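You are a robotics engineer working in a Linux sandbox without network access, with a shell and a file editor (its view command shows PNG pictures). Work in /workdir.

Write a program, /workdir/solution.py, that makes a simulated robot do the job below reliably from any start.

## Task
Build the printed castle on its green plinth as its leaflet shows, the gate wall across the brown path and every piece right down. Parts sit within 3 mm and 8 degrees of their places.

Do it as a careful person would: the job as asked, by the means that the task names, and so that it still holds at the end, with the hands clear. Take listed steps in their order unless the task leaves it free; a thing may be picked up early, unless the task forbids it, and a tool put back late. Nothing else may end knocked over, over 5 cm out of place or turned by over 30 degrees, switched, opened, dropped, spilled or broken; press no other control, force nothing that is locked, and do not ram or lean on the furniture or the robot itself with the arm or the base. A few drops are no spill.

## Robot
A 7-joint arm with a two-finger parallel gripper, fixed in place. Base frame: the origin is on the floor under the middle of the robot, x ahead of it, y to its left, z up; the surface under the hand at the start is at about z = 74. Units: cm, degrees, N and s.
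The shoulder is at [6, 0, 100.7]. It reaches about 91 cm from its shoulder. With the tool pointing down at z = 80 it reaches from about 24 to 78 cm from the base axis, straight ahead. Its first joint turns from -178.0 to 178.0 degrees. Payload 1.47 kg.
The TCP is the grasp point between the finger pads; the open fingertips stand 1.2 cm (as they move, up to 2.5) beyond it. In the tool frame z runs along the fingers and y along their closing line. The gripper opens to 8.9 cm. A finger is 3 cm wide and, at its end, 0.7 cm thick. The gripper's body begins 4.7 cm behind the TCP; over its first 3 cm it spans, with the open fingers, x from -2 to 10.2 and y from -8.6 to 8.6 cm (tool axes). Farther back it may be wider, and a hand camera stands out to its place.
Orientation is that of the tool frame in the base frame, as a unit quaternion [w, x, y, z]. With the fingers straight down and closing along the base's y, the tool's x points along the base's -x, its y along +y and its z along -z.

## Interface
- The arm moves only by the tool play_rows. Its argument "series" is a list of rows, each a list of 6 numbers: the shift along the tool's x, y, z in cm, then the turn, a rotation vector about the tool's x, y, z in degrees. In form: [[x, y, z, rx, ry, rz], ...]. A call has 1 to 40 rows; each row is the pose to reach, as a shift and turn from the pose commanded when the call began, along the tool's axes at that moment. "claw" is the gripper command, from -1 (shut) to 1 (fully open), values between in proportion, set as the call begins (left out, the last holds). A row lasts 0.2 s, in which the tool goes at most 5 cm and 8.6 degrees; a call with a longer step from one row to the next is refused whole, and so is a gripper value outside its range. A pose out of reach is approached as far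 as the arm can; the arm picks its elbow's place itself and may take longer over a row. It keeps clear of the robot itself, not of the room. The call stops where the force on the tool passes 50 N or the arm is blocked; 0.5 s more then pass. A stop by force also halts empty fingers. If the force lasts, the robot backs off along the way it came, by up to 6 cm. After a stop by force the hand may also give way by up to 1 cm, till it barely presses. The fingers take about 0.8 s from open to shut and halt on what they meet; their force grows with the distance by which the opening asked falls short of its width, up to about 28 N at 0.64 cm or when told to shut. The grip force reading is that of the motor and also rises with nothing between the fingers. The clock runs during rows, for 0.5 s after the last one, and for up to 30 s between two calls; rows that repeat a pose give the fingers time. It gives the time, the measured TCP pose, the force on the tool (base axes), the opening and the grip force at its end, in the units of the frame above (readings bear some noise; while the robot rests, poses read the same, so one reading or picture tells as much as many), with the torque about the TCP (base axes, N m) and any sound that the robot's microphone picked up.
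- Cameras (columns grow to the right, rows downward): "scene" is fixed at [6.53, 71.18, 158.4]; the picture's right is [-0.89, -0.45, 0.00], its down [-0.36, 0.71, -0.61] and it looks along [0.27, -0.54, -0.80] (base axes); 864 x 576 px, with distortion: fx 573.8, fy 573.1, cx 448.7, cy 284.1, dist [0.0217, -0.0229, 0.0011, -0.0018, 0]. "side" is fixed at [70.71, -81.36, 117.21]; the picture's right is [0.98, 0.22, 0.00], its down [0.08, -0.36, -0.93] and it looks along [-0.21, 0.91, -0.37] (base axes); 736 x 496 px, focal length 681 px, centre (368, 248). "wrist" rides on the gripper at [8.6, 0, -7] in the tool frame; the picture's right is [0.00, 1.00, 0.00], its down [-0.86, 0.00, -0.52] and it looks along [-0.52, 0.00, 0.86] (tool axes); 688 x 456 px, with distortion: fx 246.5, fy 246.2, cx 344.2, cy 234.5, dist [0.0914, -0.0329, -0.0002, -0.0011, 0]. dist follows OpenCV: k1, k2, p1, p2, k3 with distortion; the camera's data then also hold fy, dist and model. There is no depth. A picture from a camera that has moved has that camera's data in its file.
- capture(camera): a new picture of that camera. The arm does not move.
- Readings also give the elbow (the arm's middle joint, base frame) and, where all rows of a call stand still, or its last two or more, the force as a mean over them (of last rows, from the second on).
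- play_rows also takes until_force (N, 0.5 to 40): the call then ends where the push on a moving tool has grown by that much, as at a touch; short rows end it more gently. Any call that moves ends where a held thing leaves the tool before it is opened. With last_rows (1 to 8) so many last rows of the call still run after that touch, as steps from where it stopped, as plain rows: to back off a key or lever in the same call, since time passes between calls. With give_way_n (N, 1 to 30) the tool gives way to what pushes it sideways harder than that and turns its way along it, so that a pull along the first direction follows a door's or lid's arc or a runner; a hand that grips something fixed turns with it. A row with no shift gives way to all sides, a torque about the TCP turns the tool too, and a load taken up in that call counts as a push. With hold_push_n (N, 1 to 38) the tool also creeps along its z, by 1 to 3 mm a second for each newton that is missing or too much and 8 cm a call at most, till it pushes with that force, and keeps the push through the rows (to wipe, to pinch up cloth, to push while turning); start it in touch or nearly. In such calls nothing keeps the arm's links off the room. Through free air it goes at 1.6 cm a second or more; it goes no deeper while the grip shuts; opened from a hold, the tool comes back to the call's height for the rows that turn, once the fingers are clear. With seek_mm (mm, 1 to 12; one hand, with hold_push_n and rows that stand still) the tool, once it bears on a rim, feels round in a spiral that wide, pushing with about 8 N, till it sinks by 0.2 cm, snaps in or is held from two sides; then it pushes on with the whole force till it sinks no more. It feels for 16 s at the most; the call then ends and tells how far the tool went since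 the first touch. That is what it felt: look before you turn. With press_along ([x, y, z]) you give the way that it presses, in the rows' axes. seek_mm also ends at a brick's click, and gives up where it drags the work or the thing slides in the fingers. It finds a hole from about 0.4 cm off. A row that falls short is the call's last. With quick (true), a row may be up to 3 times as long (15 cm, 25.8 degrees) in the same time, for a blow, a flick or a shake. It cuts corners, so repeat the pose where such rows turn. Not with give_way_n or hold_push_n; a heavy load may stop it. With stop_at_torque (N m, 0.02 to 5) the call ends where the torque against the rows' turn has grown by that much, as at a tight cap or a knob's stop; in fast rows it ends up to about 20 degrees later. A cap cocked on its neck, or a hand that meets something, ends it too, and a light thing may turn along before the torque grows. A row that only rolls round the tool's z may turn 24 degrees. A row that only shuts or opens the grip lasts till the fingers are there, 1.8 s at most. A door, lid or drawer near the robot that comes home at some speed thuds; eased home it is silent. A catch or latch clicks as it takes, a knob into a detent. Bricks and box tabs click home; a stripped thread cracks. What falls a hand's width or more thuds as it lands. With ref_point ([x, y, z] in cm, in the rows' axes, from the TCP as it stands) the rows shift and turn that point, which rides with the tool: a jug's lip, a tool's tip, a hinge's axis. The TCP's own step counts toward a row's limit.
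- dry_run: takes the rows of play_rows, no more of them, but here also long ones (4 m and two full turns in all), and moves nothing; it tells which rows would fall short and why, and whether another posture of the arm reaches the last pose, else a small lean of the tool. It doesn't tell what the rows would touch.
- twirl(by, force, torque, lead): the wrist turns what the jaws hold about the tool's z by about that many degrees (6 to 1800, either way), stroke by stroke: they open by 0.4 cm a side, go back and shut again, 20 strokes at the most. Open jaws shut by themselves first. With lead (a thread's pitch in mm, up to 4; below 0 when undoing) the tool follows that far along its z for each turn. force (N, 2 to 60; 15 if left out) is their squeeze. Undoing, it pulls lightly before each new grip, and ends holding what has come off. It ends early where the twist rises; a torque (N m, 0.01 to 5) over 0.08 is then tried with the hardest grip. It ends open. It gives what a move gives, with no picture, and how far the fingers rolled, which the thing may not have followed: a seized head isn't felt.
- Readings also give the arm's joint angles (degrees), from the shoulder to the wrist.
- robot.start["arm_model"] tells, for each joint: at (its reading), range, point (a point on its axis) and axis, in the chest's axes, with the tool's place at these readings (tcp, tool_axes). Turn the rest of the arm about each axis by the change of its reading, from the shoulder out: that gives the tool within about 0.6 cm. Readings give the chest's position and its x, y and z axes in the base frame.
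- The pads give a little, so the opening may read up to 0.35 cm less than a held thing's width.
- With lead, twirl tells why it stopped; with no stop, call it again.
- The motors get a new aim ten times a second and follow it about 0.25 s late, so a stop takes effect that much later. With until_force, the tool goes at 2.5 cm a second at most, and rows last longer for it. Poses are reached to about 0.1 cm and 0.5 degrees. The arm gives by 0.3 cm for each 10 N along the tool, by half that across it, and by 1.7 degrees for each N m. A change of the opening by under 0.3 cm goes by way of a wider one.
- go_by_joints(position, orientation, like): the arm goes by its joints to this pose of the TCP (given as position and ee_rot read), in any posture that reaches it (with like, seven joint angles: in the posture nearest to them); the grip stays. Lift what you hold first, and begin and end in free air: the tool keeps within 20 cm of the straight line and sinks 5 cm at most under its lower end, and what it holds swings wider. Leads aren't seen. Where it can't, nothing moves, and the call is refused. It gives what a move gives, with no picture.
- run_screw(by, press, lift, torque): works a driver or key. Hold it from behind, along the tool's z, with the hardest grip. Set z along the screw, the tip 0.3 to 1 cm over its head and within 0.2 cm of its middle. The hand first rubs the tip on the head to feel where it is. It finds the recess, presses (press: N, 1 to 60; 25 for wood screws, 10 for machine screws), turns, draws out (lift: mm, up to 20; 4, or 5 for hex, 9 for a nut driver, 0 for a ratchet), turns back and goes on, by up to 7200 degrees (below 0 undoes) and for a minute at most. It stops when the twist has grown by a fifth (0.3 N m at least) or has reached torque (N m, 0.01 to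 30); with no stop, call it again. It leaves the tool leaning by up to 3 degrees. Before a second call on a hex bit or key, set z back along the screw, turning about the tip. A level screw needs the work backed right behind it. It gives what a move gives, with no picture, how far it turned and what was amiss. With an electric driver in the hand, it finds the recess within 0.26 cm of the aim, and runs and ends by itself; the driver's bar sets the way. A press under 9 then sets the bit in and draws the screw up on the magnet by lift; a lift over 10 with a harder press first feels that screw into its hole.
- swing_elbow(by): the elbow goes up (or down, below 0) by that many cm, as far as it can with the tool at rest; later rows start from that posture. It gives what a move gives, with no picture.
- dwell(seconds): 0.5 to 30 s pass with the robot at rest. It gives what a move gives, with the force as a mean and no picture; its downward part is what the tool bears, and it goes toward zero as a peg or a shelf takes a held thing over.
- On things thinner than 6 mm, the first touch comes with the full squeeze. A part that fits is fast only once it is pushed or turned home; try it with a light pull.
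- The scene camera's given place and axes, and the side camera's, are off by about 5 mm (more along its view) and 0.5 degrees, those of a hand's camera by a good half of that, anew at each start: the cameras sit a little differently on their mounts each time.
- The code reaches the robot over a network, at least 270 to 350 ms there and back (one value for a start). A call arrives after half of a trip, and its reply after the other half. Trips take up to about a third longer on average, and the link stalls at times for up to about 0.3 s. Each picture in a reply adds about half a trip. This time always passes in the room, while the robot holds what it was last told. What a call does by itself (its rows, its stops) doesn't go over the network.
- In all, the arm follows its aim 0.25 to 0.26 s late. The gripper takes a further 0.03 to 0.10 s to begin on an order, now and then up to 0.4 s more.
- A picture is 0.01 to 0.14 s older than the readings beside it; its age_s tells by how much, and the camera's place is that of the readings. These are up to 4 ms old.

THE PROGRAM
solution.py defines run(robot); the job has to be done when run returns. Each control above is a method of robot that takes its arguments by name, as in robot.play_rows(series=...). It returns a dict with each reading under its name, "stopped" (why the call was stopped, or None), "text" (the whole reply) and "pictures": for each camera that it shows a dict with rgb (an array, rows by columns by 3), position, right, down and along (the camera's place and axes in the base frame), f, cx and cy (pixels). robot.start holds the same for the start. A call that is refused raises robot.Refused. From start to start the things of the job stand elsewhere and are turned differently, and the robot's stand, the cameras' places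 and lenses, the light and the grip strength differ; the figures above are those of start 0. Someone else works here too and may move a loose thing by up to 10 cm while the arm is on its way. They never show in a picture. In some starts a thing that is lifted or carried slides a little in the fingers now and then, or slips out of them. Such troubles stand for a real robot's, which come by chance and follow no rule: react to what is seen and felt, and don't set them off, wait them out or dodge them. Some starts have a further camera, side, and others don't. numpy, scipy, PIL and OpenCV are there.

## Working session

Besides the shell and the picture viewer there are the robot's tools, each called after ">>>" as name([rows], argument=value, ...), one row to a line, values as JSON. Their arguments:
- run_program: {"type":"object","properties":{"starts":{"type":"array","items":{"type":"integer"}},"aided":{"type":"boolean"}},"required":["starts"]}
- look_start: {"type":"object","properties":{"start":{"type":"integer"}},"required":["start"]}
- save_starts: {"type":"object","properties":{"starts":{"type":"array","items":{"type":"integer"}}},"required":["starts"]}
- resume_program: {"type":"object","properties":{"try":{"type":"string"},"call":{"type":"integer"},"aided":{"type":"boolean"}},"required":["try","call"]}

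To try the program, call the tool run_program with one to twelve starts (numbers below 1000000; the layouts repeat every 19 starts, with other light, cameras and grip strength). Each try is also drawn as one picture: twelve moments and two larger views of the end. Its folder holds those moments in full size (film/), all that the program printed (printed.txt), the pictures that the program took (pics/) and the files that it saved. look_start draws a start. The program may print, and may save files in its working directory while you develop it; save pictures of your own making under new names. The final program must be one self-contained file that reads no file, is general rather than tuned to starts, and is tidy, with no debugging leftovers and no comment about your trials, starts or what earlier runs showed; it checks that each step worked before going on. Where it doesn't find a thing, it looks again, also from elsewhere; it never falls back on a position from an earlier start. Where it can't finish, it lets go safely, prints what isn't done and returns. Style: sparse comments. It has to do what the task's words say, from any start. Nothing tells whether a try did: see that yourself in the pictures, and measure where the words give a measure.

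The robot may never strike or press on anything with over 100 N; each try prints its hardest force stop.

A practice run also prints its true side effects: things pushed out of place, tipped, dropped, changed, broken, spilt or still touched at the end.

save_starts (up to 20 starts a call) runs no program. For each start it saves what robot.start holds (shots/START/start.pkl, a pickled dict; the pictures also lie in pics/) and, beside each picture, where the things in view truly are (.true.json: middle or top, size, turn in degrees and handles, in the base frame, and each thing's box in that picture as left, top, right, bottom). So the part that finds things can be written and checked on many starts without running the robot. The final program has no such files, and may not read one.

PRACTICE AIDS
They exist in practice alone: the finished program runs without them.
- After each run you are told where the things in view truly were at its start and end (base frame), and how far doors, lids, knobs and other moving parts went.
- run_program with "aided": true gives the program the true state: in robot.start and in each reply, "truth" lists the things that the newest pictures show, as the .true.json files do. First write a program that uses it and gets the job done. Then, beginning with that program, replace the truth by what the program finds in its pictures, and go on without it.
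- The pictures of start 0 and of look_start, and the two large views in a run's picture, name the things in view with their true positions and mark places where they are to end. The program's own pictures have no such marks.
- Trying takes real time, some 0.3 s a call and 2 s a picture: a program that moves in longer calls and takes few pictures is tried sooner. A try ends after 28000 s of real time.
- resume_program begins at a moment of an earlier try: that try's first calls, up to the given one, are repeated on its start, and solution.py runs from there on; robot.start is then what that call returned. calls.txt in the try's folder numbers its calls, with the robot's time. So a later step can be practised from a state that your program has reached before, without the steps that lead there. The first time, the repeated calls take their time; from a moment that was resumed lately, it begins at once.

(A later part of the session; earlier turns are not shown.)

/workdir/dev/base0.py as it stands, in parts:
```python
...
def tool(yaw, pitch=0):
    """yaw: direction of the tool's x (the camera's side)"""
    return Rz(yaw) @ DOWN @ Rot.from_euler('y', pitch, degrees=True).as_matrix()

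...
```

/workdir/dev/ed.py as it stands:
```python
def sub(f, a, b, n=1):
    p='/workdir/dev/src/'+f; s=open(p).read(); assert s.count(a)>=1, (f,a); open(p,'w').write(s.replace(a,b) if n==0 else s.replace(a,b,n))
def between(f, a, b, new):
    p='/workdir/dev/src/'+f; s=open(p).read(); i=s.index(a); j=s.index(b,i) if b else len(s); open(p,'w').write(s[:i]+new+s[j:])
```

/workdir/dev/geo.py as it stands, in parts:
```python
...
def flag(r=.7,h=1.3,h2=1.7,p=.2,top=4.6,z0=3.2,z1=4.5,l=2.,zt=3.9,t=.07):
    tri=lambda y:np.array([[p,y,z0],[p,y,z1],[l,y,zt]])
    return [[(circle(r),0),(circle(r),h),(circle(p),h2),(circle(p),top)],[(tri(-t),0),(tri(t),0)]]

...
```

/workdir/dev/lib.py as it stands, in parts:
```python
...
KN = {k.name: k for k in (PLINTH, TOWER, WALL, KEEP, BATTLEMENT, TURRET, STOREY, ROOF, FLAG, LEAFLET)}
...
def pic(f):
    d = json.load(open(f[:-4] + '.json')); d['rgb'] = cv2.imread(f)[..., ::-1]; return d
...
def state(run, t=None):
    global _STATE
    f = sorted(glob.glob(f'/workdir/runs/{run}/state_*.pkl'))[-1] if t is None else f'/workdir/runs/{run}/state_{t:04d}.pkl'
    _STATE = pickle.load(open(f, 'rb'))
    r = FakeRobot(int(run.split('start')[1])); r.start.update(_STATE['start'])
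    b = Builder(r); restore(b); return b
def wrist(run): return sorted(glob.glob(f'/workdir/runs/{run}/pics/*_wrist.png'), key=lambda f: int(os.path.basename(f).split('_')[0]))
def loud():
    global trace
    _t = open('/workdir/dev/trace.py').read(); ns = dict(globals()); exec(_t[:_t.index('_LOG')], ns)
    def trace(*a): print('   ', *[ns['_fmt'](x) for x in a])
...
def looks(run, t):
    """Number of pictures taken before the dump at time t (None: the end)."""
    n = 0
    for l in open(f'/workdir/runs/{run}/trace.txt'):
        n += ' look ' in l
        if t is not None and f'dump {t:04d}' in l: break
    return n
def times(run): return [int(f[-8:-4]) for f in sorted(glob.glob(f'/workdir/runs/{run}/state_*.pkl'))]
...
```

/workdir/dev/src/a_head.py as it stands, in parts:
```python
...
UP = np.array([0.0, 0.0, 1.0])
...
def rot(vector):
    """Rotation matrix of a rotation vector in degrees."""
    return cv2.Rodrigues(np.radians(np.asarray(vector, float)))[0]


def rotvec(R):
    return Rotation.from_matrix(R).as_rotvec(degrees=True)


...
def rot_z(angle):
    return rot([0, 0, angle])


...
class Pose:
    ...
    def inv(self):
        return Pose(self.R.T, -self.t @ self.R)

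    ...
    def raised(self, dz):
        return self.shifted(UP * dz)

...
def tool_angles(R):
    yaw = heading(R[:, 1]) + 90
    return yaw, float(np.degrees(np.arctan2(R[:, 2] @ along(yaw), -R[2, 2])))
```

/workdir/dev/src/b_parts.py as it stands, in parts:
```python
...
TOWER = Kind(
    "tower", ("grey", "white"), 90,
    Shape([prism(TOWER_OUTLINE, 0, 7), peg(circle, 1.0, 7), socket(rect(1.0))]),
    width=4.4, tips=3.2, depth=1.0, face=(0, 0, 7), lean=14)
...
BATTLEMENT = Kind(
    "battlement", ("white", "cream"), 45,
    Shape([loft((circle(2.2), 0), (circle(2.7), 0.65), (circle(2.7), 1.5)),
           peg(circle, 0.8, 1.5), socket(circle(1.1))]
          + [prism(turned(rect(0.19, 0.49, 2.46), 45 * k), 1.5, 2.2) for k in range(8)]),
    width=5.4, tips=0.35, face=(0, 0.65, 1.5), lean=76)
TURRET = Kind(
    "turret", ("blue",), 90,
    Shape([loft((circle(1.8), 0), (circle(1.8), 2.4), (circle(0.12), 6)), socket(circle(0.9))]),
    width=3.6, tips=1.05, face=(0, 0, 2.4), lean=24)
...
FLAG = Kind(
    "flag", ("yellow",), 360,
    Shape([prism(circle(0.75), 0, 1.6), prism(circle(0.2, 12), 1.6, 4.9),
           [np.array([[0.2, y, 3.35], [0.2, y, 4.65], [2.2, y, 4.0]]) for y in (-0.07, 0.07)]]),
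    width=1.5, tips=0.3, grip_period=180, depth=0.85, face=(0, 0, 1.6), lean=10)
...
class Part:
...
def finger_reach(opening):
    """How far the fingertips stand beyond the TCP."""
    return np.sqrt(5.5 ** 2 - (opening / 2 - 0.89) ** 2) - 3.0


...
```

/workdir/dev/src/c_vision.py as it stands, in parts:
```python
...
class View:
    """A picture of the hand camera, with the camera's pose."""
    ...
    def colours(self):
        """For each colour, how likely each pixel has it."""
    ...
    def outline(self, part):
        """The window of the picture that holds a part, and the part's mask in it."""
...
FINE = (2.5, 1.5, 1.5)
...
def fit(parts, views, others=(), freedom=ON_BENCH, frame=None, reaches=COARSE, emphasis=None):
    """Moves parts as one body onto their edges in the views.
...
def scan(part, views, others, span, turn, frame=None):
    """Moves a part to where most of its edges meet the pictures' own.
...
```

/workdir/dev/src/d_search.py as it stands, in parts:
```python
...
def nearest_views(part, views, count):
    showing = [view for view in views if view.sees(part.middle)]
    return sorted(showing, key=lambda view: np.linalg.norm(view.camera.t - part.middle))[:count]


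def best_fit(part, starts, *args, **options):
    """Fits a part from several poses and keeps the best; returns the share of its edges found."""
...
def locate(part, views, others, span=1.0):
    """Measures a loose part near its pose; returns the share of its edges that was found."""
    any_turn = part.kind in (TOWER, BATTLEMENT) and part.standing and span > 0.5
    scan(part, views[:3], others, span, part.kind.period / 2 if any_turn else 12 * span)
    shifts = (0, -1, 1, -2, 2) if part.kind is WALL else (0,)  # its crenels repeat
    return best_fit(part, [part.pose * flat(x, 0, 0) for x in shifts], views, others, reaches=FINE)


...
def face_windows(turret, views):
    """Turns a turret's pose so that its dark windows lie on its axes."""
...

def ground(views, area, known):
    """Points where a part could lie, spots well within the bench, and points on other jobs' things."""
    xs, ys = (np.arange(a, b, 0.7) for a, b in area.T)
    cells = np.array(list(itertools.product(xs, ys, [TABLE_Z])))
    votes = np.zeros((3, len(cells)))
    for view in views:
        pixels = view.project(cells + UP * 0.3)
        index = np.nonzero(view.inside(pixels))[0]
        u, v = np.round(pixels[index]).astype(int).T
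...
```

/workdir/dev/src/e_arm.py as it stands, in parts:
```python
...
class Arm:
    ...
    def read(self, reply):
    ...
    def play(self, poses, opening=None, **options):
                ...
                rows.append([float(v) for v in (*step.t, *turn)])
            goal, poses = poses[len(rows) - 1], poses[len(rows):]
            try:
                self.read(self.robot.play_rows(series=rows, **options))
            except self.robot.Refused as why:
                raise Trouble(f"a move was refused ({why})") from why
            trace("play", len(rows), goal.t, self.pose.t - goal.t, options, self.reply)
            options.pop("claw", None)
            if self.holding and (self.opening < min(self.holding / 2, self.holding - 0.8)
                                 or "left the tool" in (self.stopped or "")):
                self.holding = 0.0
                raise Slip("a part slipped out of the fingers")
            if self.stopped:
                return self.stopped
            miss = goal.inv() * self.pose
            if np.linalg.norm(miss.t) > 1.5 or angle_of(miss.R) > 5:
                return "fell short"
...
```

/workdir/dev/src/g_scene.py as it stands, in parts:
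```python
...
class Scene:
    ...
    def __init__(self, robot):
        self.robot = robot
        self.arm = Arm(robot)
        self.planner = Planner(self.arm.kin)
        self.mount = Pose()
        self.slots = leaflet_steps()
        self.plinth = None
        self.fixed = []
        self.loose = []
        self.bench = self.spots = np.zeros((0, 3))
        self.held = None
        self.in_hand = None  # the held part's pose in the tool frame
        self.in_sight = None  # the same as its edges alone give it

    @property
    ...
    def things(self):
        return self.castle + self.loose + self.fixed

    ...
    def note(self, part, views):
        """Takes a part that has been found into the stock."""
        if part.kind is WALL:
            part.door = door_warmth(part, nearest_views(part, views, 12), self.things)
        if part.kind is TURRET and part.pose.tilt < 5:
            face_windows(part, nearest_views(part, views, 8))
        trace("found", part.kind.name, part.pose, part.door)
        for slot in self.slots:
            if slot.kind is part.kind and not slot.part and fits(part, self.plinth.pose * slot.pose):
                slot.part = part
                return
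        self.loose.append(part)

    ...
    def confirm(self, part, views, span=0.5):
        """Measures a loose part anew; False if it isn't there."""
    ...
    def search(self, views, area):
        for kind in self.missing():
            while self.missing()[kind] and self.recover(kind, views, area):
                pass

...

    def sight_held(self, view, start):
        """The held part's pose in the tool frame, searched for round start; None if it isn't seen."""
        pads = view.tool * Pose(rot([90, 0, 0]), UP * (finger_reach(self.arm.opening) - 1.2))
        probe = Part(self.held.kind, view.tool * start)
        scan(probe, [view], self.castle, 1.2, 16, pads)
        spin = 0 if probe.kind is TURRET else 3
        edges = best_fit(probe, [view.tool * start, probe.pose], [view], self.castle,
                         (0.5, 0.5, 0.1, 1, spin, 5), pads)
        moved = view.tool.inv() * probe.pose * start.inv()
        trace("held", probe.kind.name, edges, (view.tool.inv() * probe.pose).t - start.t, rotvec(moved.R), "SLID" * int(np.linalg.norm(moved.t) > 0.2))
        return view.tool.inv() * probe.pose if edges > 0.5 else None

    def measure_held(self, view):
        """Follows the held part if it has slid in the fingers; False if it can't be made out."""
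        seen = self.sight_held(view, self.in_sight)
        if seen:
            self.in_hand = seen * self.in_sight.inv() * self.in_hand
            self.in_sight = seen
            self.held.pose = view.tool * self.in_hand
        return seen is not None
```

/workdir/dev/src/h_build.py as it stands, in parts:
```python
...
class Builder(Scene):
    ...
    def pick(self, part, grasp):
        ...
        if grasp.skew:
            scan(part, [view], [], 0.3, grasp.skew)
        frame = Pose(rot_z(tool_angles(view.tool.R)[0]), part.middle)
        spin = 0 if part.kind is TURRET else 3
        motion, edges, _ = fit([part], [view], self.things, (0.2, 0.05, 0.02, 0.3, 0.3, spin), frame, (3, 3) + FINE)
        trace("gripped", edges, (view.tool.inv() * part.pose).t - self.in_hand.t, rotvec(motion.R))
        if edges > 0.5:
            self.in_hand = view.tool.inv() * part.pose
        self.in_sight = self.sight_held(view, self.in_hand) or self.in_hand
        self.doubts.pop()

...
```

View /workdir/v/m1.png

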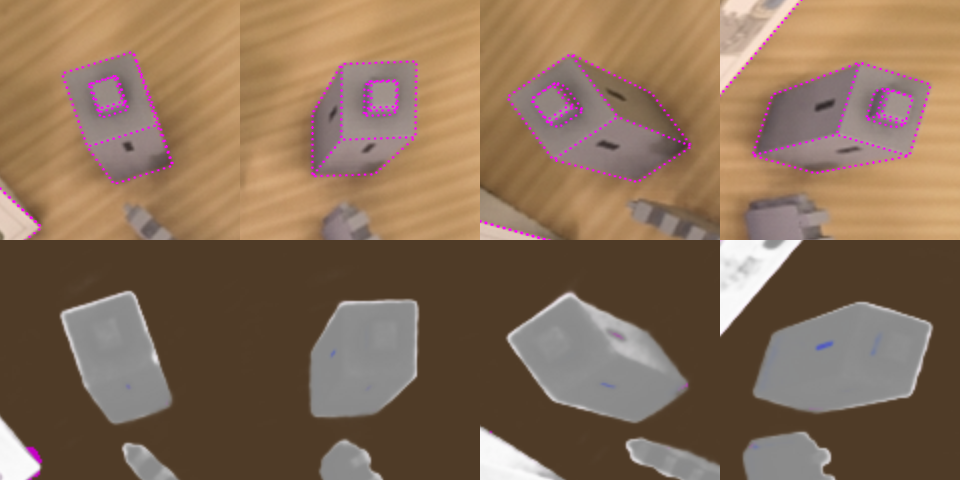

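```bash
cd /workdir && cat > /tmp/e1.py <<'EOF'
exec(open('/workdir/dev/ed.py').read())
sub('d_search.py','''    any_turn = part.kind in (TOWER, BATTLEMENT) and part.standing and span > 0.5
''','''    any_turn = part.kind.period <= 90 and part.kind is not TURRET and part.standing and span > 0.5
''')
sub('d_search.py','''def ground(''','''def face_pennant(flag, views):
    """Turns a flag's pose so that its pennant lies where the pictures are yellow."""
    def yellowness(pose):
        outlines = [(view.colours["yellow"], *view.outline(Part(FLAG, pose))) for view in views]
        return sum((yellow[window][inside] - 80.0).sum() for yellow, window, inside in outlines)

    flag.pose = max((flag.pose * Pose(rot_z(angle)) for angle in range(0, 360, 4)), key=yellowness)


def ground(''')
EOF
python3 /tmp/e1.py; cat > /tmp/t27.py <<'EOF'
exec(open('/workdir/dev/lib.py').read())
for run in sorted(os.path.basename(d) for d in glob.glob('/workdir/runs/01[23]_*')):
    T=[t for t in times(run) if t>0]
    if not T: continue
    b=state(run,T[0]); n=looks(run,T[0])
    f=[p for p in b.loose if p.kind is FLAG][0]
    vs=nearest_views(f,[View(pic(x),8.87,b.mount) for x in wrist(run)[1:1+n]],8)
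    y0=f.pose.yaw; out=[]
    for k in (vs[:8],vs[:3],vs[3:]):
        g=Part(FLAG,f.pose); locate(g,vs[:5],b.things[:0],0.5); face_pennant(g,k); out.append(round(g.pose.yaw))
    e=locate(g,vs[:5],[],0.3)
    print(run,round(y0),out,round(g.pose.yaw),round(e,2),len(vs))
EOF
OMP_NUM_THREADS=1 python3 /tmp/t27.py
```

```text
012_start0 37 [41, 41, 41] 42 0.75 8
012_start1 82 [132, 132, 132] 131 0.78 6
012_start10 96 [-42, -42, -42] -40 0.83 8
012_start11 68 [66, 66, 66] 66 0.72 8
012_start2 -110 [-111, -111, -111] -113 0.82 6
012_start5 96 [48, 52, 48] 47 0.78 5
012_start8 -84 [-25, -25, -21] -21 0.75 8
012_start9 95 [175, 175, 175] 174 0.73 8
013_start102 -75 [-96, -96, -96] -98 0.77 8
013_start103 -33 [-23, -23, -23] -23 0.8 8
013_start104 118 [174, 174, 174] 173 0.73 8
013_start13 -139 [-149, -149, -149] -149 0.81 8
013_start14 131 [-137, -137, -137] -137 0.78 8
013_start16 66 [-61, -61, -61] -60 0.8 5
013_start18 116 [-23, -27, -23] -25 0.68 8
013_start30 -3 [65, 65, 65] 65 0.72 8
```

```bash
cd /workdir && cat > /tmp/e1.py <<'EOF'
exec(open('/workdir/dev/ed.py').read())
sub('g_scene.py','''            face_windows(part, nearest_views(part, views, 8))
''','''            face_windows(part, nearest_views(part, views, 8))
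        if part.kind is FLAG and part.pose.tilt < 5:
            face_pennant(part, nearest_views(part, views, 8))
''')
between('g_scene.py','    def sight_held(',None,'''    def sight_held(self, view, start):
        """The held part's pose in the tool frame, searched for round start; None if it isn't seen.

        One view hardly tells a turn between the pads from a shift, so a turn must fit much better.
        """
        start = view.tool * start
        pads = view.tool * Pose(rot([90, 0, 0]), UP * (finger_reach(self.arm.opening) - 1.2))
        slid, turned_too = Part(self.held.kind, start), Part(self.held.kind, start)
        freedom = (0.005, 0.005, 0.5, 0, 0, 0 if slid.kind is TURRET else 0.3)
        edges = best_fit(slid, [start], [view], self.castle, freedom)
        further = Part(slid.kind, start)
        starts = [start.raised(dz) for dz in (-1.2, -0.8, -0.4, 0.4, 0.8)]
        scan(turned_too, [view], self.castle, 1.2, 16, pads)
        free = (0.5, 0.5, 0.1, 1, 0 if slid.kind is TURRET else 3, 5)
        results = [(edges, slid),
                   (best_fit(further, starts, [view], self.castle, freedom) - 0.03, further),
                   (best_fit(turned_too, [start, turned_too.pose], [view], self.castle, free, pads) - 0.12, turned_too)]
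        edges, best = max(results, key=lambda result: result[0])
        trace("held", best.kind.name, [r[0] for r in results], best.pose.t - start.t, rotvec(best.pose.R @ start.R.T), "SLID" * int(np.linalg.norm(best.pose.t - start.t) > 0.2 or best is turned_too))
        return view.tool.inv() * best.pose if edges > 0.42 else None

    def measure_held(self, view):
        """Follows the held part if it has slid in the fingers; False if it can't be made out."""
        seen = self.sight_held(view, self.in_hand)
        if seen:
            self.in_hand = seen
            self.held.pose = view.tool * seen
        return seen is not None


''')
sub('g_scene.py','''        self.in_sight = None  # the same as its edges alone give it
''','')
sub('h_build.py','''        self.in_sight = self.sight_held(view, self.in_hand) or self.in_hand
''','')
sub('e_arm.py','self.opening < min(self.holding / 2, self.holding - 0.8)','self.opening < self.holding / 2')
EOF
python3 /tmp/e1.py; cat > /tmp/t28.py <<'EOF'
exec(open('/workdir/dev/lib.py').read())
import re
# replay the in-hand measurement of each seating of a run
loud(); _tr=trace
out=[]
def trace(*a):
    if a[0]=='held': out.append(a)
for run in sys.argv[1:]:
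    L=open(f'/workdir/runs/{run}/trace.txt').read().split('\n'); fs=wrist(run); n=0; op=8.87; kind=None
    for i,l in enumerate(L):
        w=l.split()
        if len(w)<2: continue
        m=re.search(r' op=([\d.]+)',l)
        if m: op=float(m.group(1))
        if w[1]=='dump': t=int(w[2]); kind=None
        if w[1]=='look': n+=1
        if w[1]=='STEP': kind=KN[w[3] if w[2]=='gate' else w[2]]; b=state(run,t); m=re.search(r'<([-\d.]+) ([-\d.]+)',l); part=min((p for p in b.loose if p.kind is kind),key=lambda p:np.hypot(*(p.pose.t[:2]-[float(m.group(1)),float(m.group(2))]))); first=True; row=[]
        if not kind or not 'held' in globals().get('x','held'): continue
        if w[1]=='confirm':
            v=View(pic(fs[n]),op,b.mount); b.confirm(part,[v]); pre=v
        if w[1]=='gripped':
            v=View(pic(fs[n]),op,b.mount); b.loose.remove(part); b.held=part; b.arm.opening=op
            ih=pre.tool.inv()*part.pose; ih.t[1]=0; part.pose=v.tool*ih
            fit([part],[v],b.things,(0.2,0.05,0.02,0.3,0.3,0 if kind is TURRET else 3),Pose(rot_z(tool_angles(v.tool.R)[0]),part.middle),(3,3)+FINE)
            b.in_hand=v.tool.inv()*part.pose; k=0
        if w[1]=='held':
            if first: first=False; continue
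            k+=1
            if k>2: continue
            v=View(pic(fs[n]),op,b.mount); b.measure_held(v); a=out[-1]
            if k==1: print(run[4:],t,end=' ')
            print(a[1] if k==1 else '',np.round(a[2],2),'dz %.2f'%a[3][2], (a[3],a[4]) if np.argmax(a[2])==2 else '', end='\n' if k==2 else ' |')
EOF
(OMP_NUM_THREADS=1 python3 /tmp/t28.py 013_start13 013_start104 > /tmp/a.txt &  OMP_NUM_THREADS=1 python3 /tmp/t28.py 013_start103 013_start18 > /tmp/b.txt; wait); cat /tmp/a.txt /tmp/b.txt | sed 's/start//; s/array//g'
```

```text
13 107 tower [0.75 0.54 0.67] dz 0.01  | [0.73 0.56 0.65] dz 0.01 
13 162 tower [0.71 0.54 0.64] dz 0.05  | [0.72 0.58 0.64] dz -0.01 
13 200 tower [0.72 0.46 0.61] dz 0.01  | [0.78 0.49 0.68] dz -0.00 
13 240 tower [0.76 0.5  0.68] dz 0.02  | [0.73 0.5  0.65] dz -0.00 
13 284 wall [0.81 0.47 0.72] dz -0.00  | [0.82 0.43 0.73] dz -0.00 
13 323 wall [0.83 0.47 0.71] dz 0.02  | [0.83 0.46 0.71] dz -0.00 
13 361 wall [0.83 0.48 0.73] dz 0.01  | [0.83 0.45 0.72] dz -0.00 
13 397 wall [0.8  0.43 0.7 ] dz 0.01  | [0.82 0.44 0.72] dz -0.00 
13 438 keep [0.88 0.38 0.77] dz 0.00  | [0.84 0.37 0.73] dz 0.01 
13 476 battlement [0.76 0.39 0.68] dz 0.01  | [0.76 0.4  0.68] dz 0.00 
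13 523 battlement [0.36 0.5  0.64] dz -0.62 (([ 0.12,  0.02, -0.62]), ([-2.01, -2.54, -0.45])) | [0.76 0.34 0.68] dz -0.00 
13 562 battlement [0.76 0.33 0.71] dz 0.01  | [0.76 0.38 0.69] dz 0.00 
13 601 battlement [0.79 0.37 0.69] dz 0.01  | [0.81 0.38 0.71] dz 0.00 
13 641 turret [0.87 0.51 0.81] dz 0.01  | [0.87 0.46 0.83] dz 0.01 
13 679 turret [0.72 0.5  0.76] dz 0.18 (([0.05, 0.09, 0.18]), ([-1.83,  1.18,  0.01])) | [0.8  0.45 0.82] dz -0.11 (([-0.01, -0.01, -0.11]), ([ 3.31, -1.91, -0.  ]))
13 720 turret [0.9  0.41 0.84] dz 0.02  | [0.85 0.62 0.81] dz -0.02 
13 888 turret [0.9  0.39 0.84] dz 0.02  | [0.84 0.52 0.82] dz 0.00 
13 963 storey [0.33 0.83 0.72] dz -0.50  | [0.85 0.52 0.75] dz 0.00 
13 1002 roof [0.67 0.39 0.67] dz 0.10 (([0.04, 0.04, 0.1 ]), ([-0.32,  0.66, -0.54])) | [0.79 0.41 0.67] dz 0.00 
13 1043 flag [0.81 0.58 0.7 ] dz 0.00  | [0.76 0.59 0.65] dz -0.01 
104 114 tower [0.67 0.51 0.61] dz 0.04  | [0.67 0.51 0.6 ] dz 0.00 
104 163 tower [0.66 0.55 0.62] dz 0.03  | [0.64 0.53 0.6 ] dz 0.02 
104 202 tower [0.69 0.5  0.61] dz 0.03  | [0.67 0.51 0.6 ] dz 0.00 
104 240 tower [0.67 0.51 0.63] dz 0.04  | [0.63 0.51 0.59] dz 0.01 
104 277 wall [0.51 0.77 0.67] dz -0.24  | [0.8  0.43 0.68] dz 0.00 
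104 315 wall [0.8  0.47 0.69] dz 0.01  | [0.8  0.45 0.68] dz 0.00 
104 546 wall [0.79 0.43 0.68] dz 0.00  | [0.8  0.46 0.68] dz -0.00 
104 583 wall [0.81 0.43 0.69] dz 0.00  | [0.81 0.4  0.68] dz -0.00 
104 661 keep [0.33 0.5  0.72] dz -0.58 (([ 0.01,  0.01, -0.58]), ([-0.26,  0.53,  0.2 ])) | [0.77 0.38 0.67] dz -0.01 
104 694 battlement [0.68 0.32 0.61] dz 0.01  | [0.67 0.31 0.61] dz -0.00 
104 728 battlement [0.69 0.3  0.61] dz 0.02  | [0.69 0.3  0.6 ] dz 0.00 
104 763 battlement [0.74 0.31 0.63] dz 0.01  | [0.73 0.31 0.63] dz 0.00 
104 799 battlement [0.69 0.35 0.62] dz 0.02  | [0.69 0.34 0.62] dz 0.00 
104 840 turret [0.85 0.37 0.77] dz 0.02  | [0.87 0.48 0.79] dz -0.01 
104 878 turret [0.81 0.77 0.72] dz -0.25  | [0.42 0.83 0.73] dz -0.34 
104 926 turret [0.77 0.38 0.74] dz -0.00  | [0.78 0.39 0.8 ] dz -0.07 (([ 0.  ,  0.01, -0.07]), ([ 2.01, -1.34,  0.02]))
104 963 turret [0.89 0.42 0.81] dz 0.03  | [0.91 0.35 0.82] dz 0.00 
104 1005 storey [0.66 0.4  0.67] dz 0.07 (([0.1 , 0.06, 0.07]), ([ 0.09, -0.31, -0.64])) | [0.72 0.43 0.62] dz 0.01 
104 1040 roof [0.56 0.35 0.58] dz 0.13 (([0.06, 0.05, 0.13]), ([-0.59,  0.55, -0.39])) | [0.65 0.35 0.56] dz 0.01 
104 1257 roof [0.47 0.31 0.62] dz 0.13 (([0.13, 0.13, 0.13]), ([-0.22,  0.48,  0.46])) | [0.73 0.37 0.61] dz 0.00 
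104 1297 flag [0.66 0.45 0.57] dz 0.02  | [0.65 0.46 0.58] dz -0.01 
103 108 tower [0.72 0.6  0.65] dz 0.02  | [0.72 0.57 0.65] dz 0.00 
103 156 tower [0.71 0.62 0.66] dz 0.00  | [0.72 0.61 0.67] dz 0.00 
103 192 tower [0.72 0.53 0.66] dz 0.01  | [0.7  0.54 0.65] dz 0.01 
103 230 tower [0.69 0.46 0.59] dz 0.05  | [0.69 0.44 0.59] dz -0.00 
103 270 wall [0.84 0.46 0.72] dz -0.00  | [0.83 0.46 0.71] dz -0.00 
103 307 wall [0.84 0.45 0.73] dz 0.00  | [0.85 0.45 0.73] dz -0.00 
103 347 wall [0.8  0.43 0.71] dz 0.02  | [0.79 0.43 0.71] dz -0.00 
103 382 wall [0.8  0.42 0.69] dz -0.00  | [0.83 0.42 0.74] dz 0.00 
103 454 keep [0.79 0.38 0.79] dz 0.03 (([0.02, 0.03, 0.03]), ([-0.13,  0.19,  0.04])) | [0.88 0.43 0.77] dz -0.00 
103 495 battlement [0.75 0.36 0.69] dz 0.02  | [0.75 0.34 0.68] dz -0.00 
103 542 battlement [0.76 0.32 0.68] dz 0.01  | [0.75 0.33 0.67] dz -0.00 
103 580 battlement [0.59 0.39 0.68] dz 0.21 (([0.09, 0.1 , 0.21]), ([-0.04,  0.52, -0.23])) | [0.8  0.41 0.68] dz -0.00 
103 617 battlement [0.76 0.34 0.68] dz 0.02  | [0.77 0.35 0.67] dz 0.00 
103 660 turret [0.68 0.49 0.79] dz 0.07 (([0.2 , 0.01, 0.07]), ([ 0.06, -0.58, -0.  ])) | [0.93 0.45 0.82] dz 0.00 
103 692 turret [0.67 0.51 0.82] dz 0.07 (([0.23, 0.14, 0.07]), ([ 0.56, -1.33, -0.  ])) | [0.95 0.44 0.83] dz -0.00 
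103 746 turret [0.75 0.42 0.78] dz 0.04 (([0.03, 0.07, 0.04]), ([ 1.82, -0.73, -0.01])) | [0.88 0.47 0.79] dz -0.00 
103 785 turret [0.87 0.47 0.83] dz 0.02  | [0.8  0.43 0.79] dz 0.01 
103 829 storey [0.77 0.44 0.7 ] dz 0.01  | [0.79 0.41 0.7 ] dz 0.00 
103 867 roof [0.68 0.39 0.64] dz 0.00  | [0.7  0.35 0.68] dz 0.01 
103 906 flag [0.82 0.64 0.72] dz 0.02  | [0.81 0.63 0.72] dz -0.01 
18 1046 tower [0.74 0.52 0.62] dz 0.02  | [0.72 0.52 0.63] dz 0.02 
18 1087 tower [0.7  0.5  0.65] dz 0.04  | [0.71 0.52 0.64] dz -0.00 
18 1123 tower [0.72 0.58 0.65] dz 0.02  | [0.69 0.58 0.64] dz -0.00 
18 1161 tower [0.7  0.42 0.61] dz 0.01  | [0.74 0.45 0.65] dz 0.00 
18 1198 wall [0.79 0.38 0.68] dz 0.00  | [0.78 0.37 0.67] dz 0.00 
18 1236 wall [0.77 0.43 0.7 ] dz 0.01  | [0.78 0.44 0.7 ] dz 0.00 
18 1273 wall [0.81 0.45 0.7 ] dz 0.01  | [0.81 0.43 0.71] dz -0.00 
18 1310 wall [0.77 0.39 0.65] dz 0.01  | [0.79 0.41 0.68] dz 0.00 
18 1377 keep [0.8  0.36 0.75] dz 0.02  | [0.79 0.32 0.72] dz 0.00 
18 1412 battlement [0.71 0.33 0.64] dz 0.01  | [0.71 0.33 0.65] dz 0.00 
18 1447 battlement [0.67 0.37 0.67] dz 0.02  | [0.66 0.36 0.65] dz 0.00 
18 1487 battlement [0.76 0.38 0.68] dz 0.01  | [0.74 0.36 0.66] dz 0.00 
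18 1519 battlement [0.67 0.31 0.62] dz 0.02  | [0.68 0.29 0.63] dz 0.00 
18 1560 turret [0.89 0.36 0.84] dz 0.05  | [0.86 0.34 0.81] dz 0.00 
18 1599 turret [0.81 0.37 0.82] dz 0.01 (([0.05, 0.03, 0.01]), ([ 0.72, -0.98, -0.  ])) | [0.87 0.42 0.75] dz 0.00 
18 1640 turret [0.89 0.82 0.82] dz 0.03  | [0.76 0.67 0.71] dz -0.00 
18 1680 turret [0.81 0.35 0.76] dz 0.02  | [0.82 0.5  0.83] dz 0.02 (([0.06, 0.03, 0.02]), ([ 0.36, -0.63, -0.  ]))
18 1723 storey [0.63 0.44 0.72] dz 0.08 (([0.06, 0.03, 0.08]), ([-0.41,  0.08,  0.03])) | [0.76 0.53 0.66] dz 0.00 
18 1761 roof [0.46 0.34 0.63] dz 0.12 (([0.08, 0.1 , 0.12]), ([-0.37,  0.11,  0.37])) | [0.71 0.4  0.59] dz -0.00 
18 1796 flag [0.62 0.49 0.51] dz -0.00  | [0.66 0.51 0.56] dz -0.01 
```

```bash
cd /workdir; ls; ls dev dev/src; wc -l dev/src/*.py; cat dev/mk.sh; cat dev/ed.py; cat dev/src/a_head.py dev/src/b_parts.py
```

```text
__pycache__
dev
pics
runs
shots
solution.py
start0
v
dev:
base0.py
cal.pkl
dims.py
drop.py
e1.py
e2.py
e3.py
e4.py
e5.py
ed.py
found0.pkl
found1.pkl
found2.pkl
found3.pkl
found4.pkl
found5.pkl
found6.pkl
found7.pkl
found8.pkl
found9.pkl
geo.py
lib.py
mk.sh
src
src_v11
sum.sh
tr.sh
trace.py
view.py

dev/src:
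a_head.py
b_parts.py
c_vision.py
d_search.py
d_tumbled.py
e_arm.py
f_plan.py
g_scene.py
h_build.py
  114 dev/src/a_head.py
  222 dev/src/b_parts.py
  265 dev/src/c_vision.py
  270 dev/src/d_search.py
  130 dev/src/d_tumbled.py
  138 dev/src/e_arm.py
  302 dev/src/f_plan.py
  304 dev/src/g_scene.py
  312 dev/src/h_build.py
 2057 total
#!/bin/bash
cd /workdir
cat dev/src/[a-y]_*.py dev/trace.py $1 > solution.py
python3 -m py_compile solution.py && wc -l solution.py
def sub(f, a, b, n=1):
    p='/workdir/dev/src/'+f; s=open(p).read(); assert s.count(a)>=1, (f,a); open(p,'w').write(s.replace(a,b) if n==0 else s.replace(a,b,n))
def between(f, a, b, new):
    p='/workdir/dev/src/'+f; s=open(p).read(); i=s.index(a); j=s.index(b,i) if b else len(s); open(p,'w').write(s[:i]+new+s[j:])
"""Builds the printed castle on its plinth, step by step as its leaflet shows.

The hand camera finds the parts by colour and shape and measures them by fitting
their edges. Units are cm, degrees and N.
"""
import collections
import contextlib
import functools
import heapq
import itertools
from dataclasses import dataclass

import cv2
import numpy as np
from scipy import ndimage
from scipy.spatial import ConvexHull, cKDTree
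from scipy.spatial.transform import Rotation

TABLE_Z = 74.0
FULL_OPENING = 8.87
UP = np.array([0.0, 0.0, 1.0])


# ---------------------------------------------------------------- geometry

def rot(vector):
    """Rotation matrix of a rotation vector in degrees."""
    return cv2.Rodrigues(np.radians(np.asarray(vector, float)))[0]


def rotvec(R):
    return Rotation.from_matrix(R).as_rotvec(degrees=True)


def angle_of(R):
    return float(np.linalg.norm(rotvec(R)))


def rot_z(angle):
    return rot([0, 0, angle])


def unit(v):
    return v / np.maximum(np.linalg.norm(v, axis=-1, keepdims=True), 1e-12)


def swing(a, b):
    """The least rotation that takes the direction a to b."""
    axis = np.cross(a, b) + [1e-9, 0, 0]
    return rot(unit(axis) * np.degrees(np.arctan2(np.linalg.norm(axis), a @ b)))


def wrap(angle, period=360.0):
    return (angle + period / 2) % period - period / 2


def heading(v):
    return float(np.degrees(np.arctan2(v[1], v[0])))


def along(angle, length=1.0):
    return rot_z(angle)[:, 0] * length


class Pose:
    def __init__(self, R=None, t=(0, 0, 0)):
        self.R = np.eye(3) if R is None else R
        self.t = np.array(t, float)

    def __mul__(self, other):
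        R = self.R @ other.R
        return Pose(1.5 * R - 0.5 * R @ R.T @ R, self.R @ other.t + self.t)  # kept orthonormal

    def __call__(self, points):
        return np.asarray(points, float) @ self.R.T + self.t

    def local(self, points):
        return (np.asarray(points, float) - self.t) @ self.R

    def inv(self):
        return Pose(self.R.T, -self.t @ self.R)

    def shifted(self, d):
        return Pose(self.R, self.t + d)

    def raised(self, dz):
        return self.shifted(UP * dz)

    def at_height(self, z):
        return self.raised(z - self.t[2])

    @property
    def yaw(self):
        return heading(self.R[:, 0] if abs(self.R[2, 0]) < 0.8 else np.cross(self.R[:, 1], UP))

    @property
    def tilt(self):
        return float(np.degrees(np.arccos(np.clip(self.R[2, 2], -1, 1))))


def flat(x, y, z, yaw=0.0):
    return Pose(rot_z(yaw), [x, y, z])


def tool_axes(yaw, pitch=0.0):
    """Fingers down, the camera's side towards yaw; a positive pitch raises the camera."""
    return rot_z(yaw) @ np.diag([1.0, -1.0, -1.0]) @ rot([0, pitch, 0])


def tool_angles(R):
    yaw = heading(R[:, 1]) + 90
    return yaw, float(np.degrees(np.arctan2(R[:, 2] @ along(yaw), -R[2, 2])))


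# ---------------------------------------------------------------- shapes

def circle(r, n=24):
    return arc(r, 0, 360 - 360 / n, n)


def arc(r, first, last, n):
    a = np.radians(np.linspace(first, last, n))
    return r * np.c_[np.cos(a), np.sin(a)]


def rect(a, b=None, x=0.0, y=0.0):
    b = a if b is None else b
    return np.array([[a, -b], [a, b], [-a, b], [-a, -b]]) + [x, y]


def turned(outline, angle):
    return outline @ rot_z(angle)[:2, :2].T


def fourfold(quarter):
    return np.vstack([turned(quarter, 90 * k) for k in range(4)])


def loft(*levels):
    return [np.c_[outline, np.full(len(outline), z)] for outline, z in levels]


def prism(outline, bottom, top):
    return loft((outline, bottom), (outline, top))


def peg(profile, r, z, height=0.8, at=(0, 0)):
    return loft((profile(r) + at, z), (profile(r) + at, z + height - 0.15),
                (profile(r - 0.15) + at, z + height))


def socket(outline):
    return prism(outline, 0, 0.01)


class Shape:
    """A solid made of lofts, each a stack of outlines."""

    def __init__(self, lofts):
        edges, faces = [], []
        for rings in lofts:
            normals = []
            for a, b in zip(rings, rings[1:]):
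                a2, b2 = np.roll(a, -1, 0), np.roll(b, -1, 0)
                normals.append(unit(np.cross(b2 - a, b - a2)))
                faces += [np.stack([a, a2, b2], 1), np.stack([a, b2, b], 1)]
                edges.append(np.stack([a, b, np.roll(normals[-1], 1, 0), normals[-1]], 1))
            axis = np.tile(unit(rings[-1].mean(0) - rings[0].mean(0)), (len(rings[0]), 1))
            for ring, below, above in zip(rings, [-axis] + normals, normals + [axis]):
                edges.append(np.stack([ring, np.roll(ring, -1, 0), below, above], 1))
            for ring in (rings[0], rings[-1]):
                middle = np.tile(ring.mean(0), (len(ring), 1))
                faces.append(np.stack([ring, np.roll(ring, -1, 0), middle], 1))
        self.edges, self.faces = np.vstack(edges), np.vstack(faces)
        long = np.linalg.norm(self.edges[:, 0] - self.edges[:, 1], axis=1) > 1.5
        self.sharp = (self.edges[:, 2] * self.edges[:, 3]).sum(1) < np.where(long, 0.86, 0.75)
        self.corners = np.vstack([ring for rings in lofts for ring in rings])
        self.splits = np.cumsum([sum(map(len, rings)) for rings in lofts])[:-1]
        self.middle = (self.corners.min(0) + self.corners.max(0)) / 2
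        self.radius = np.linalg.norm(self.corners - self.middle, axis=1).max()
        self.height = self.corners[:, 2].max()

    def skin(self):
        """Points all over the surface."""
        spacing = max(0.5, self.radius / 20)
        points = []
        for face in self.faces:
            n = int(np.linalg.norm(face - np.roll(face, 1, 0), axis=1).max() / spacing) + 1
            shares = [(i, j, n - i - j) for i in range(n + 1) for j in range(n + 1 - i)]
            points.append(np.array(shares) @ face / n)
        points = np.vstack([self.corners] + points)
        return points[np.unique(np.round(points / spacing), axis=0, return_index=True)[1]]

    def hides(self, eye, points):
        rays = points - eye
        length = np.linalg.norm(rays, axis=1)
        near = np.linalg.norm(np.cross(self.middle - eye, rays), axis=1) < self.radius * length
        if near.any():
            a, b, c = np.moveaxis(self.faces - eye, 1, 0)
            sides = np.cross(a, b), np.cross(b, c), np.cross(c, a)
            volume = (sides[0] * c).sum(1)
            u, v, w = (rays[near] @ (side.T * np.sign(volume)) for side in sides)
            before = (u + v + w) * (1 - 0.06 / length[near, None]) > np.abs(volume)
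            near[near] = ((u >= 0) & (v >= 0) & (w >= 0) & before).any(1)
        return near


@dataclass(eq=False)
class Kind:
    name: str
    colours: tuple
    period: float           # the turn after which it looks the same
    shape: Shape
    width: float = 0.0      # between the fingers
    tips: float = 0.0       # height of the fingertips over its foot
    grip_period: float = 0  # the turn between two ways to grip it; 0 if it is round
    depth: float = 0.8      # how far it goes onto its seat
    face: tuple = ()        # where the pads can bear: half the width, lowest and highest level
    lean: float = 0.0       # the lean from which it safely drops back on its foot

    def resembles(self, other):
        return bool(set(self.colours) & set(other.colours))


CORNERS = [(7.5, 7.5), (-7.5, 7.5), (-7.5, -7.5), (7.5, -7.5)]
TOWER_OUTLINE = fourfold(np.vstack([[[1.55, -0.34], [1.55, 0.34]], arc(2.2, 8.9, 81.1, 6)]))

PLINTH = Kind(
    "plinth", ("green",), 90,
    Shape([prism(fourfold(arc(2, 0, 90, 7) + 8.6), 0, 1.6), peg(rect, 1.2, 1.6, 1.0)]
          + [peg(rect, 0.9, 1.6, 1.0, at) for at in CORNERS]))
TOWER = Kind(
    "tower", ("grey", "white"), 90,
    Shape([prism(TOWER_OUTLINE, 0, 7), peg(circle, 1.0, 7), socket(rect(1.0))]),
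    width=4.4, tips=3.2, depth=1.0, face=(0, 0, 7), lean=14)
WALL = Kind(
    "wall", ("grey", "white", "brown"), 180,
    Shape([prism(rect(5.24, 0.7), 0, 4.4)]
          + [prism(rect(0.31, 0.28, x), 0, 4.4) for x in (-5.55, 5.55)]
          + [prism(rect(0.5, 0.7, x), 4.4, 5.2) for x in (-4, -2, 0, 2, 4)]),
    width=1.4, tips=2.0, grip_period=180, depth=7.0, face=(5.2, 0, 4.4))
KEEP = Kind(
    "keep", ("grey", "white"), 90,
    Shape([prism(rect(2.6), 0, 6.6), peg(rect, 1.0, 6.6), socket(rect(1.3))]),
    width=5.2, tips=3.5, grip_period=90, depth=1.0, face=(2.6, 0, 6.6), lean=20)
BATTLEMENT = Kind(
    "battlement", ("white", "cream"), 45,
    Shape([loft((circle(2.2), 0), (circle(2.7), 0.65), (circle(2.7), 1.5)),
           peg(circle, 0.8, 1.5), socket(circle(1.1))]
          + [prism(turned(rect(0.19, 0.49, 2.46), 45 * k), 1.5, 2.2) for k in range(8)]),
    width=5.4, tips=0.35, face=(0, 0.65, 1.5), lean=76)
TURRET = Kind(
    "turret", ("blue",), 90,
    Shape([loft((circle(1.8), 0), (circle(1.8), 2.4), (circle(0.12), 6)), socket(circle(0.9))]),
    width=3.6, tips=1.05, face=(0, 0, 2.4), lean=24)
STOREY = Kind(
    "storey", ("cream", "white", "timber"), 90,
    Shape([prism(rect(2.3), 0, 3.8), peg(rect, 0.8, 3.8), socket(rect(1.1))]),
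    width=4.6, tips=0.8, grip_period=90, face=(2.3, 0, 3.8), lean=32)
ROOF = Kind(
    "roof", ("red",), 90,
    Shape([loft((rect(2.6), 0), (rect(2.6), 1.1), (rect(0.8), 4)),
           peg(circle, 0.35, 4, 0.85), socket(rect(0.9))]),
    width=5.2, tips=0.2, grip_period=90, depth=0.85, face=(2.6, 0, 1.1), lean=45)
FLAG = Kind(
    "flag", ("yellow",), 360,
    Shape([prism(circle(0.75), 0, 1.6), prism(circle(0.2, 12), 1.6, 4.9),
           [np.array([[0.2, y, 3.35], [0.2, y, 4.65], [2.2, y, 4.0]]) for y in (-0.07, 0.07)]]),
    width=1.5, tips=0.3, grip_period=180, depth=0.85, face=(0, 0, 1.6), lean=10)
SHEET = fourfold(np.c_[np.ones(6), np.arange(-1, 1, 1 / 3)]) * [21, 15] + [0, 15]
LEAFLET = Kind("leaflet", ("white", "grey", "cream"), 360, Shape(
    [[Pose(rot([60, 0, 0]), [0, 0, 0.6])(ring) for ring in prism(SHEET, -0.1, 0)]]))
LEAFLET_FOOT = Kind("leaflet", LEAFLET.colours, 180, Shape([prism(rect(21, 2.5), 0, 1)]))


@dataclass(eq=False)
class Part:
    kind: Kind
    pose: Pose
    door: float = 0.0  # evidence that a wall is the gate wall

    @property
    def middle(self):
        return self.pose(self.kind.shape.middle)

    @property
    def skin(self):
        return self.pose(self.kind.shape.skin)

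    @property
    def levels(self):
        """The heights of its lowest and highest point."""
        heights = self.pose(self.kind.shape.corners)[:, 2]
        return heights.min(), heights.max()

    @property
    def standing(self):
        return self.pose.tilt < 1 and abs(self.pose.t[2] - TABLE_Z) < 0.1

    def turned(self, R):
        """Its pose after a turn about its middle."""
        return Pose(R @ self.pose.R, self.middle + R @ (self.pose.t - self.middle))

    def hides(self, eye, points):
        return self.kind.shape.hides(self.pose.local(eye), self.pose.local(points))


def finger_reach(opening):
    """How far the fingertips stand beyond the TCP."""
    return np.sqrt(5.5 ** 2 - (opening / 2 - 0.89) ** 2) - 3.0


def hand_boxes(opening, inner=None):
    """The hand as boxes (low and high corner, tool frame); inner extends the fingers inwards."""
    y, z = opening / 2, finger_reach(opening)
    y0, z0 = (y, z) if inner is None else (inner / 2, finger_reach(inner))
    finger = np.array([[[-1.5, y0, z - 1.25], [1.5, y + 0.7, z0]],
                       [[-1.5, y0, z - 4.0], [1.5, y + 1.35, z0 - 1.25]],
                       [[-1.6, y + 0.2, z - 5.4], [1.6, y + 2.0, z - 3.9]],
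                       [[-1.6, y, z - 7.0], [1.6, y + 3.3, z - 4.9]],
                       [[-1.9, y, z - 10.0], [1.9, min(y + 5, 8.6), z - 6.3]]])
    body = [[[-2.2, -5.2, -8], [2.2, 5.2, -4.7]], [[-3.8, -5.2, -16], [3.8, 5.2, -7]],
            [[-6.2, -3, -12], [-3, 3, -8]], [[7.2, -1.6, -10], [10.8, 1.6, -6.3]],
            [[3, -1.6, -14], [9.5, 1.6, -9]], [[-5, -5, -30], [5, 5, -16]]]
    return np.concatenate([finger, np.sort(finger * [1, -1, 1], axis=1), body])


def fingers(opening, tool):
    """What the hand camera sees of the hand, a little enlarged."""
    lofts = []
    for low, high in hand_boxes(opening)[:11] + [[-0.1] * 3, [0.1] * 3]:
        lofts.append(prism(rect(*(high - low)[:2] / 2, *(high + low)[:2] / 2), low[2], high[2]))
    return Part(Kind("hand", (), 360, Shape(lofts)), tool)
```

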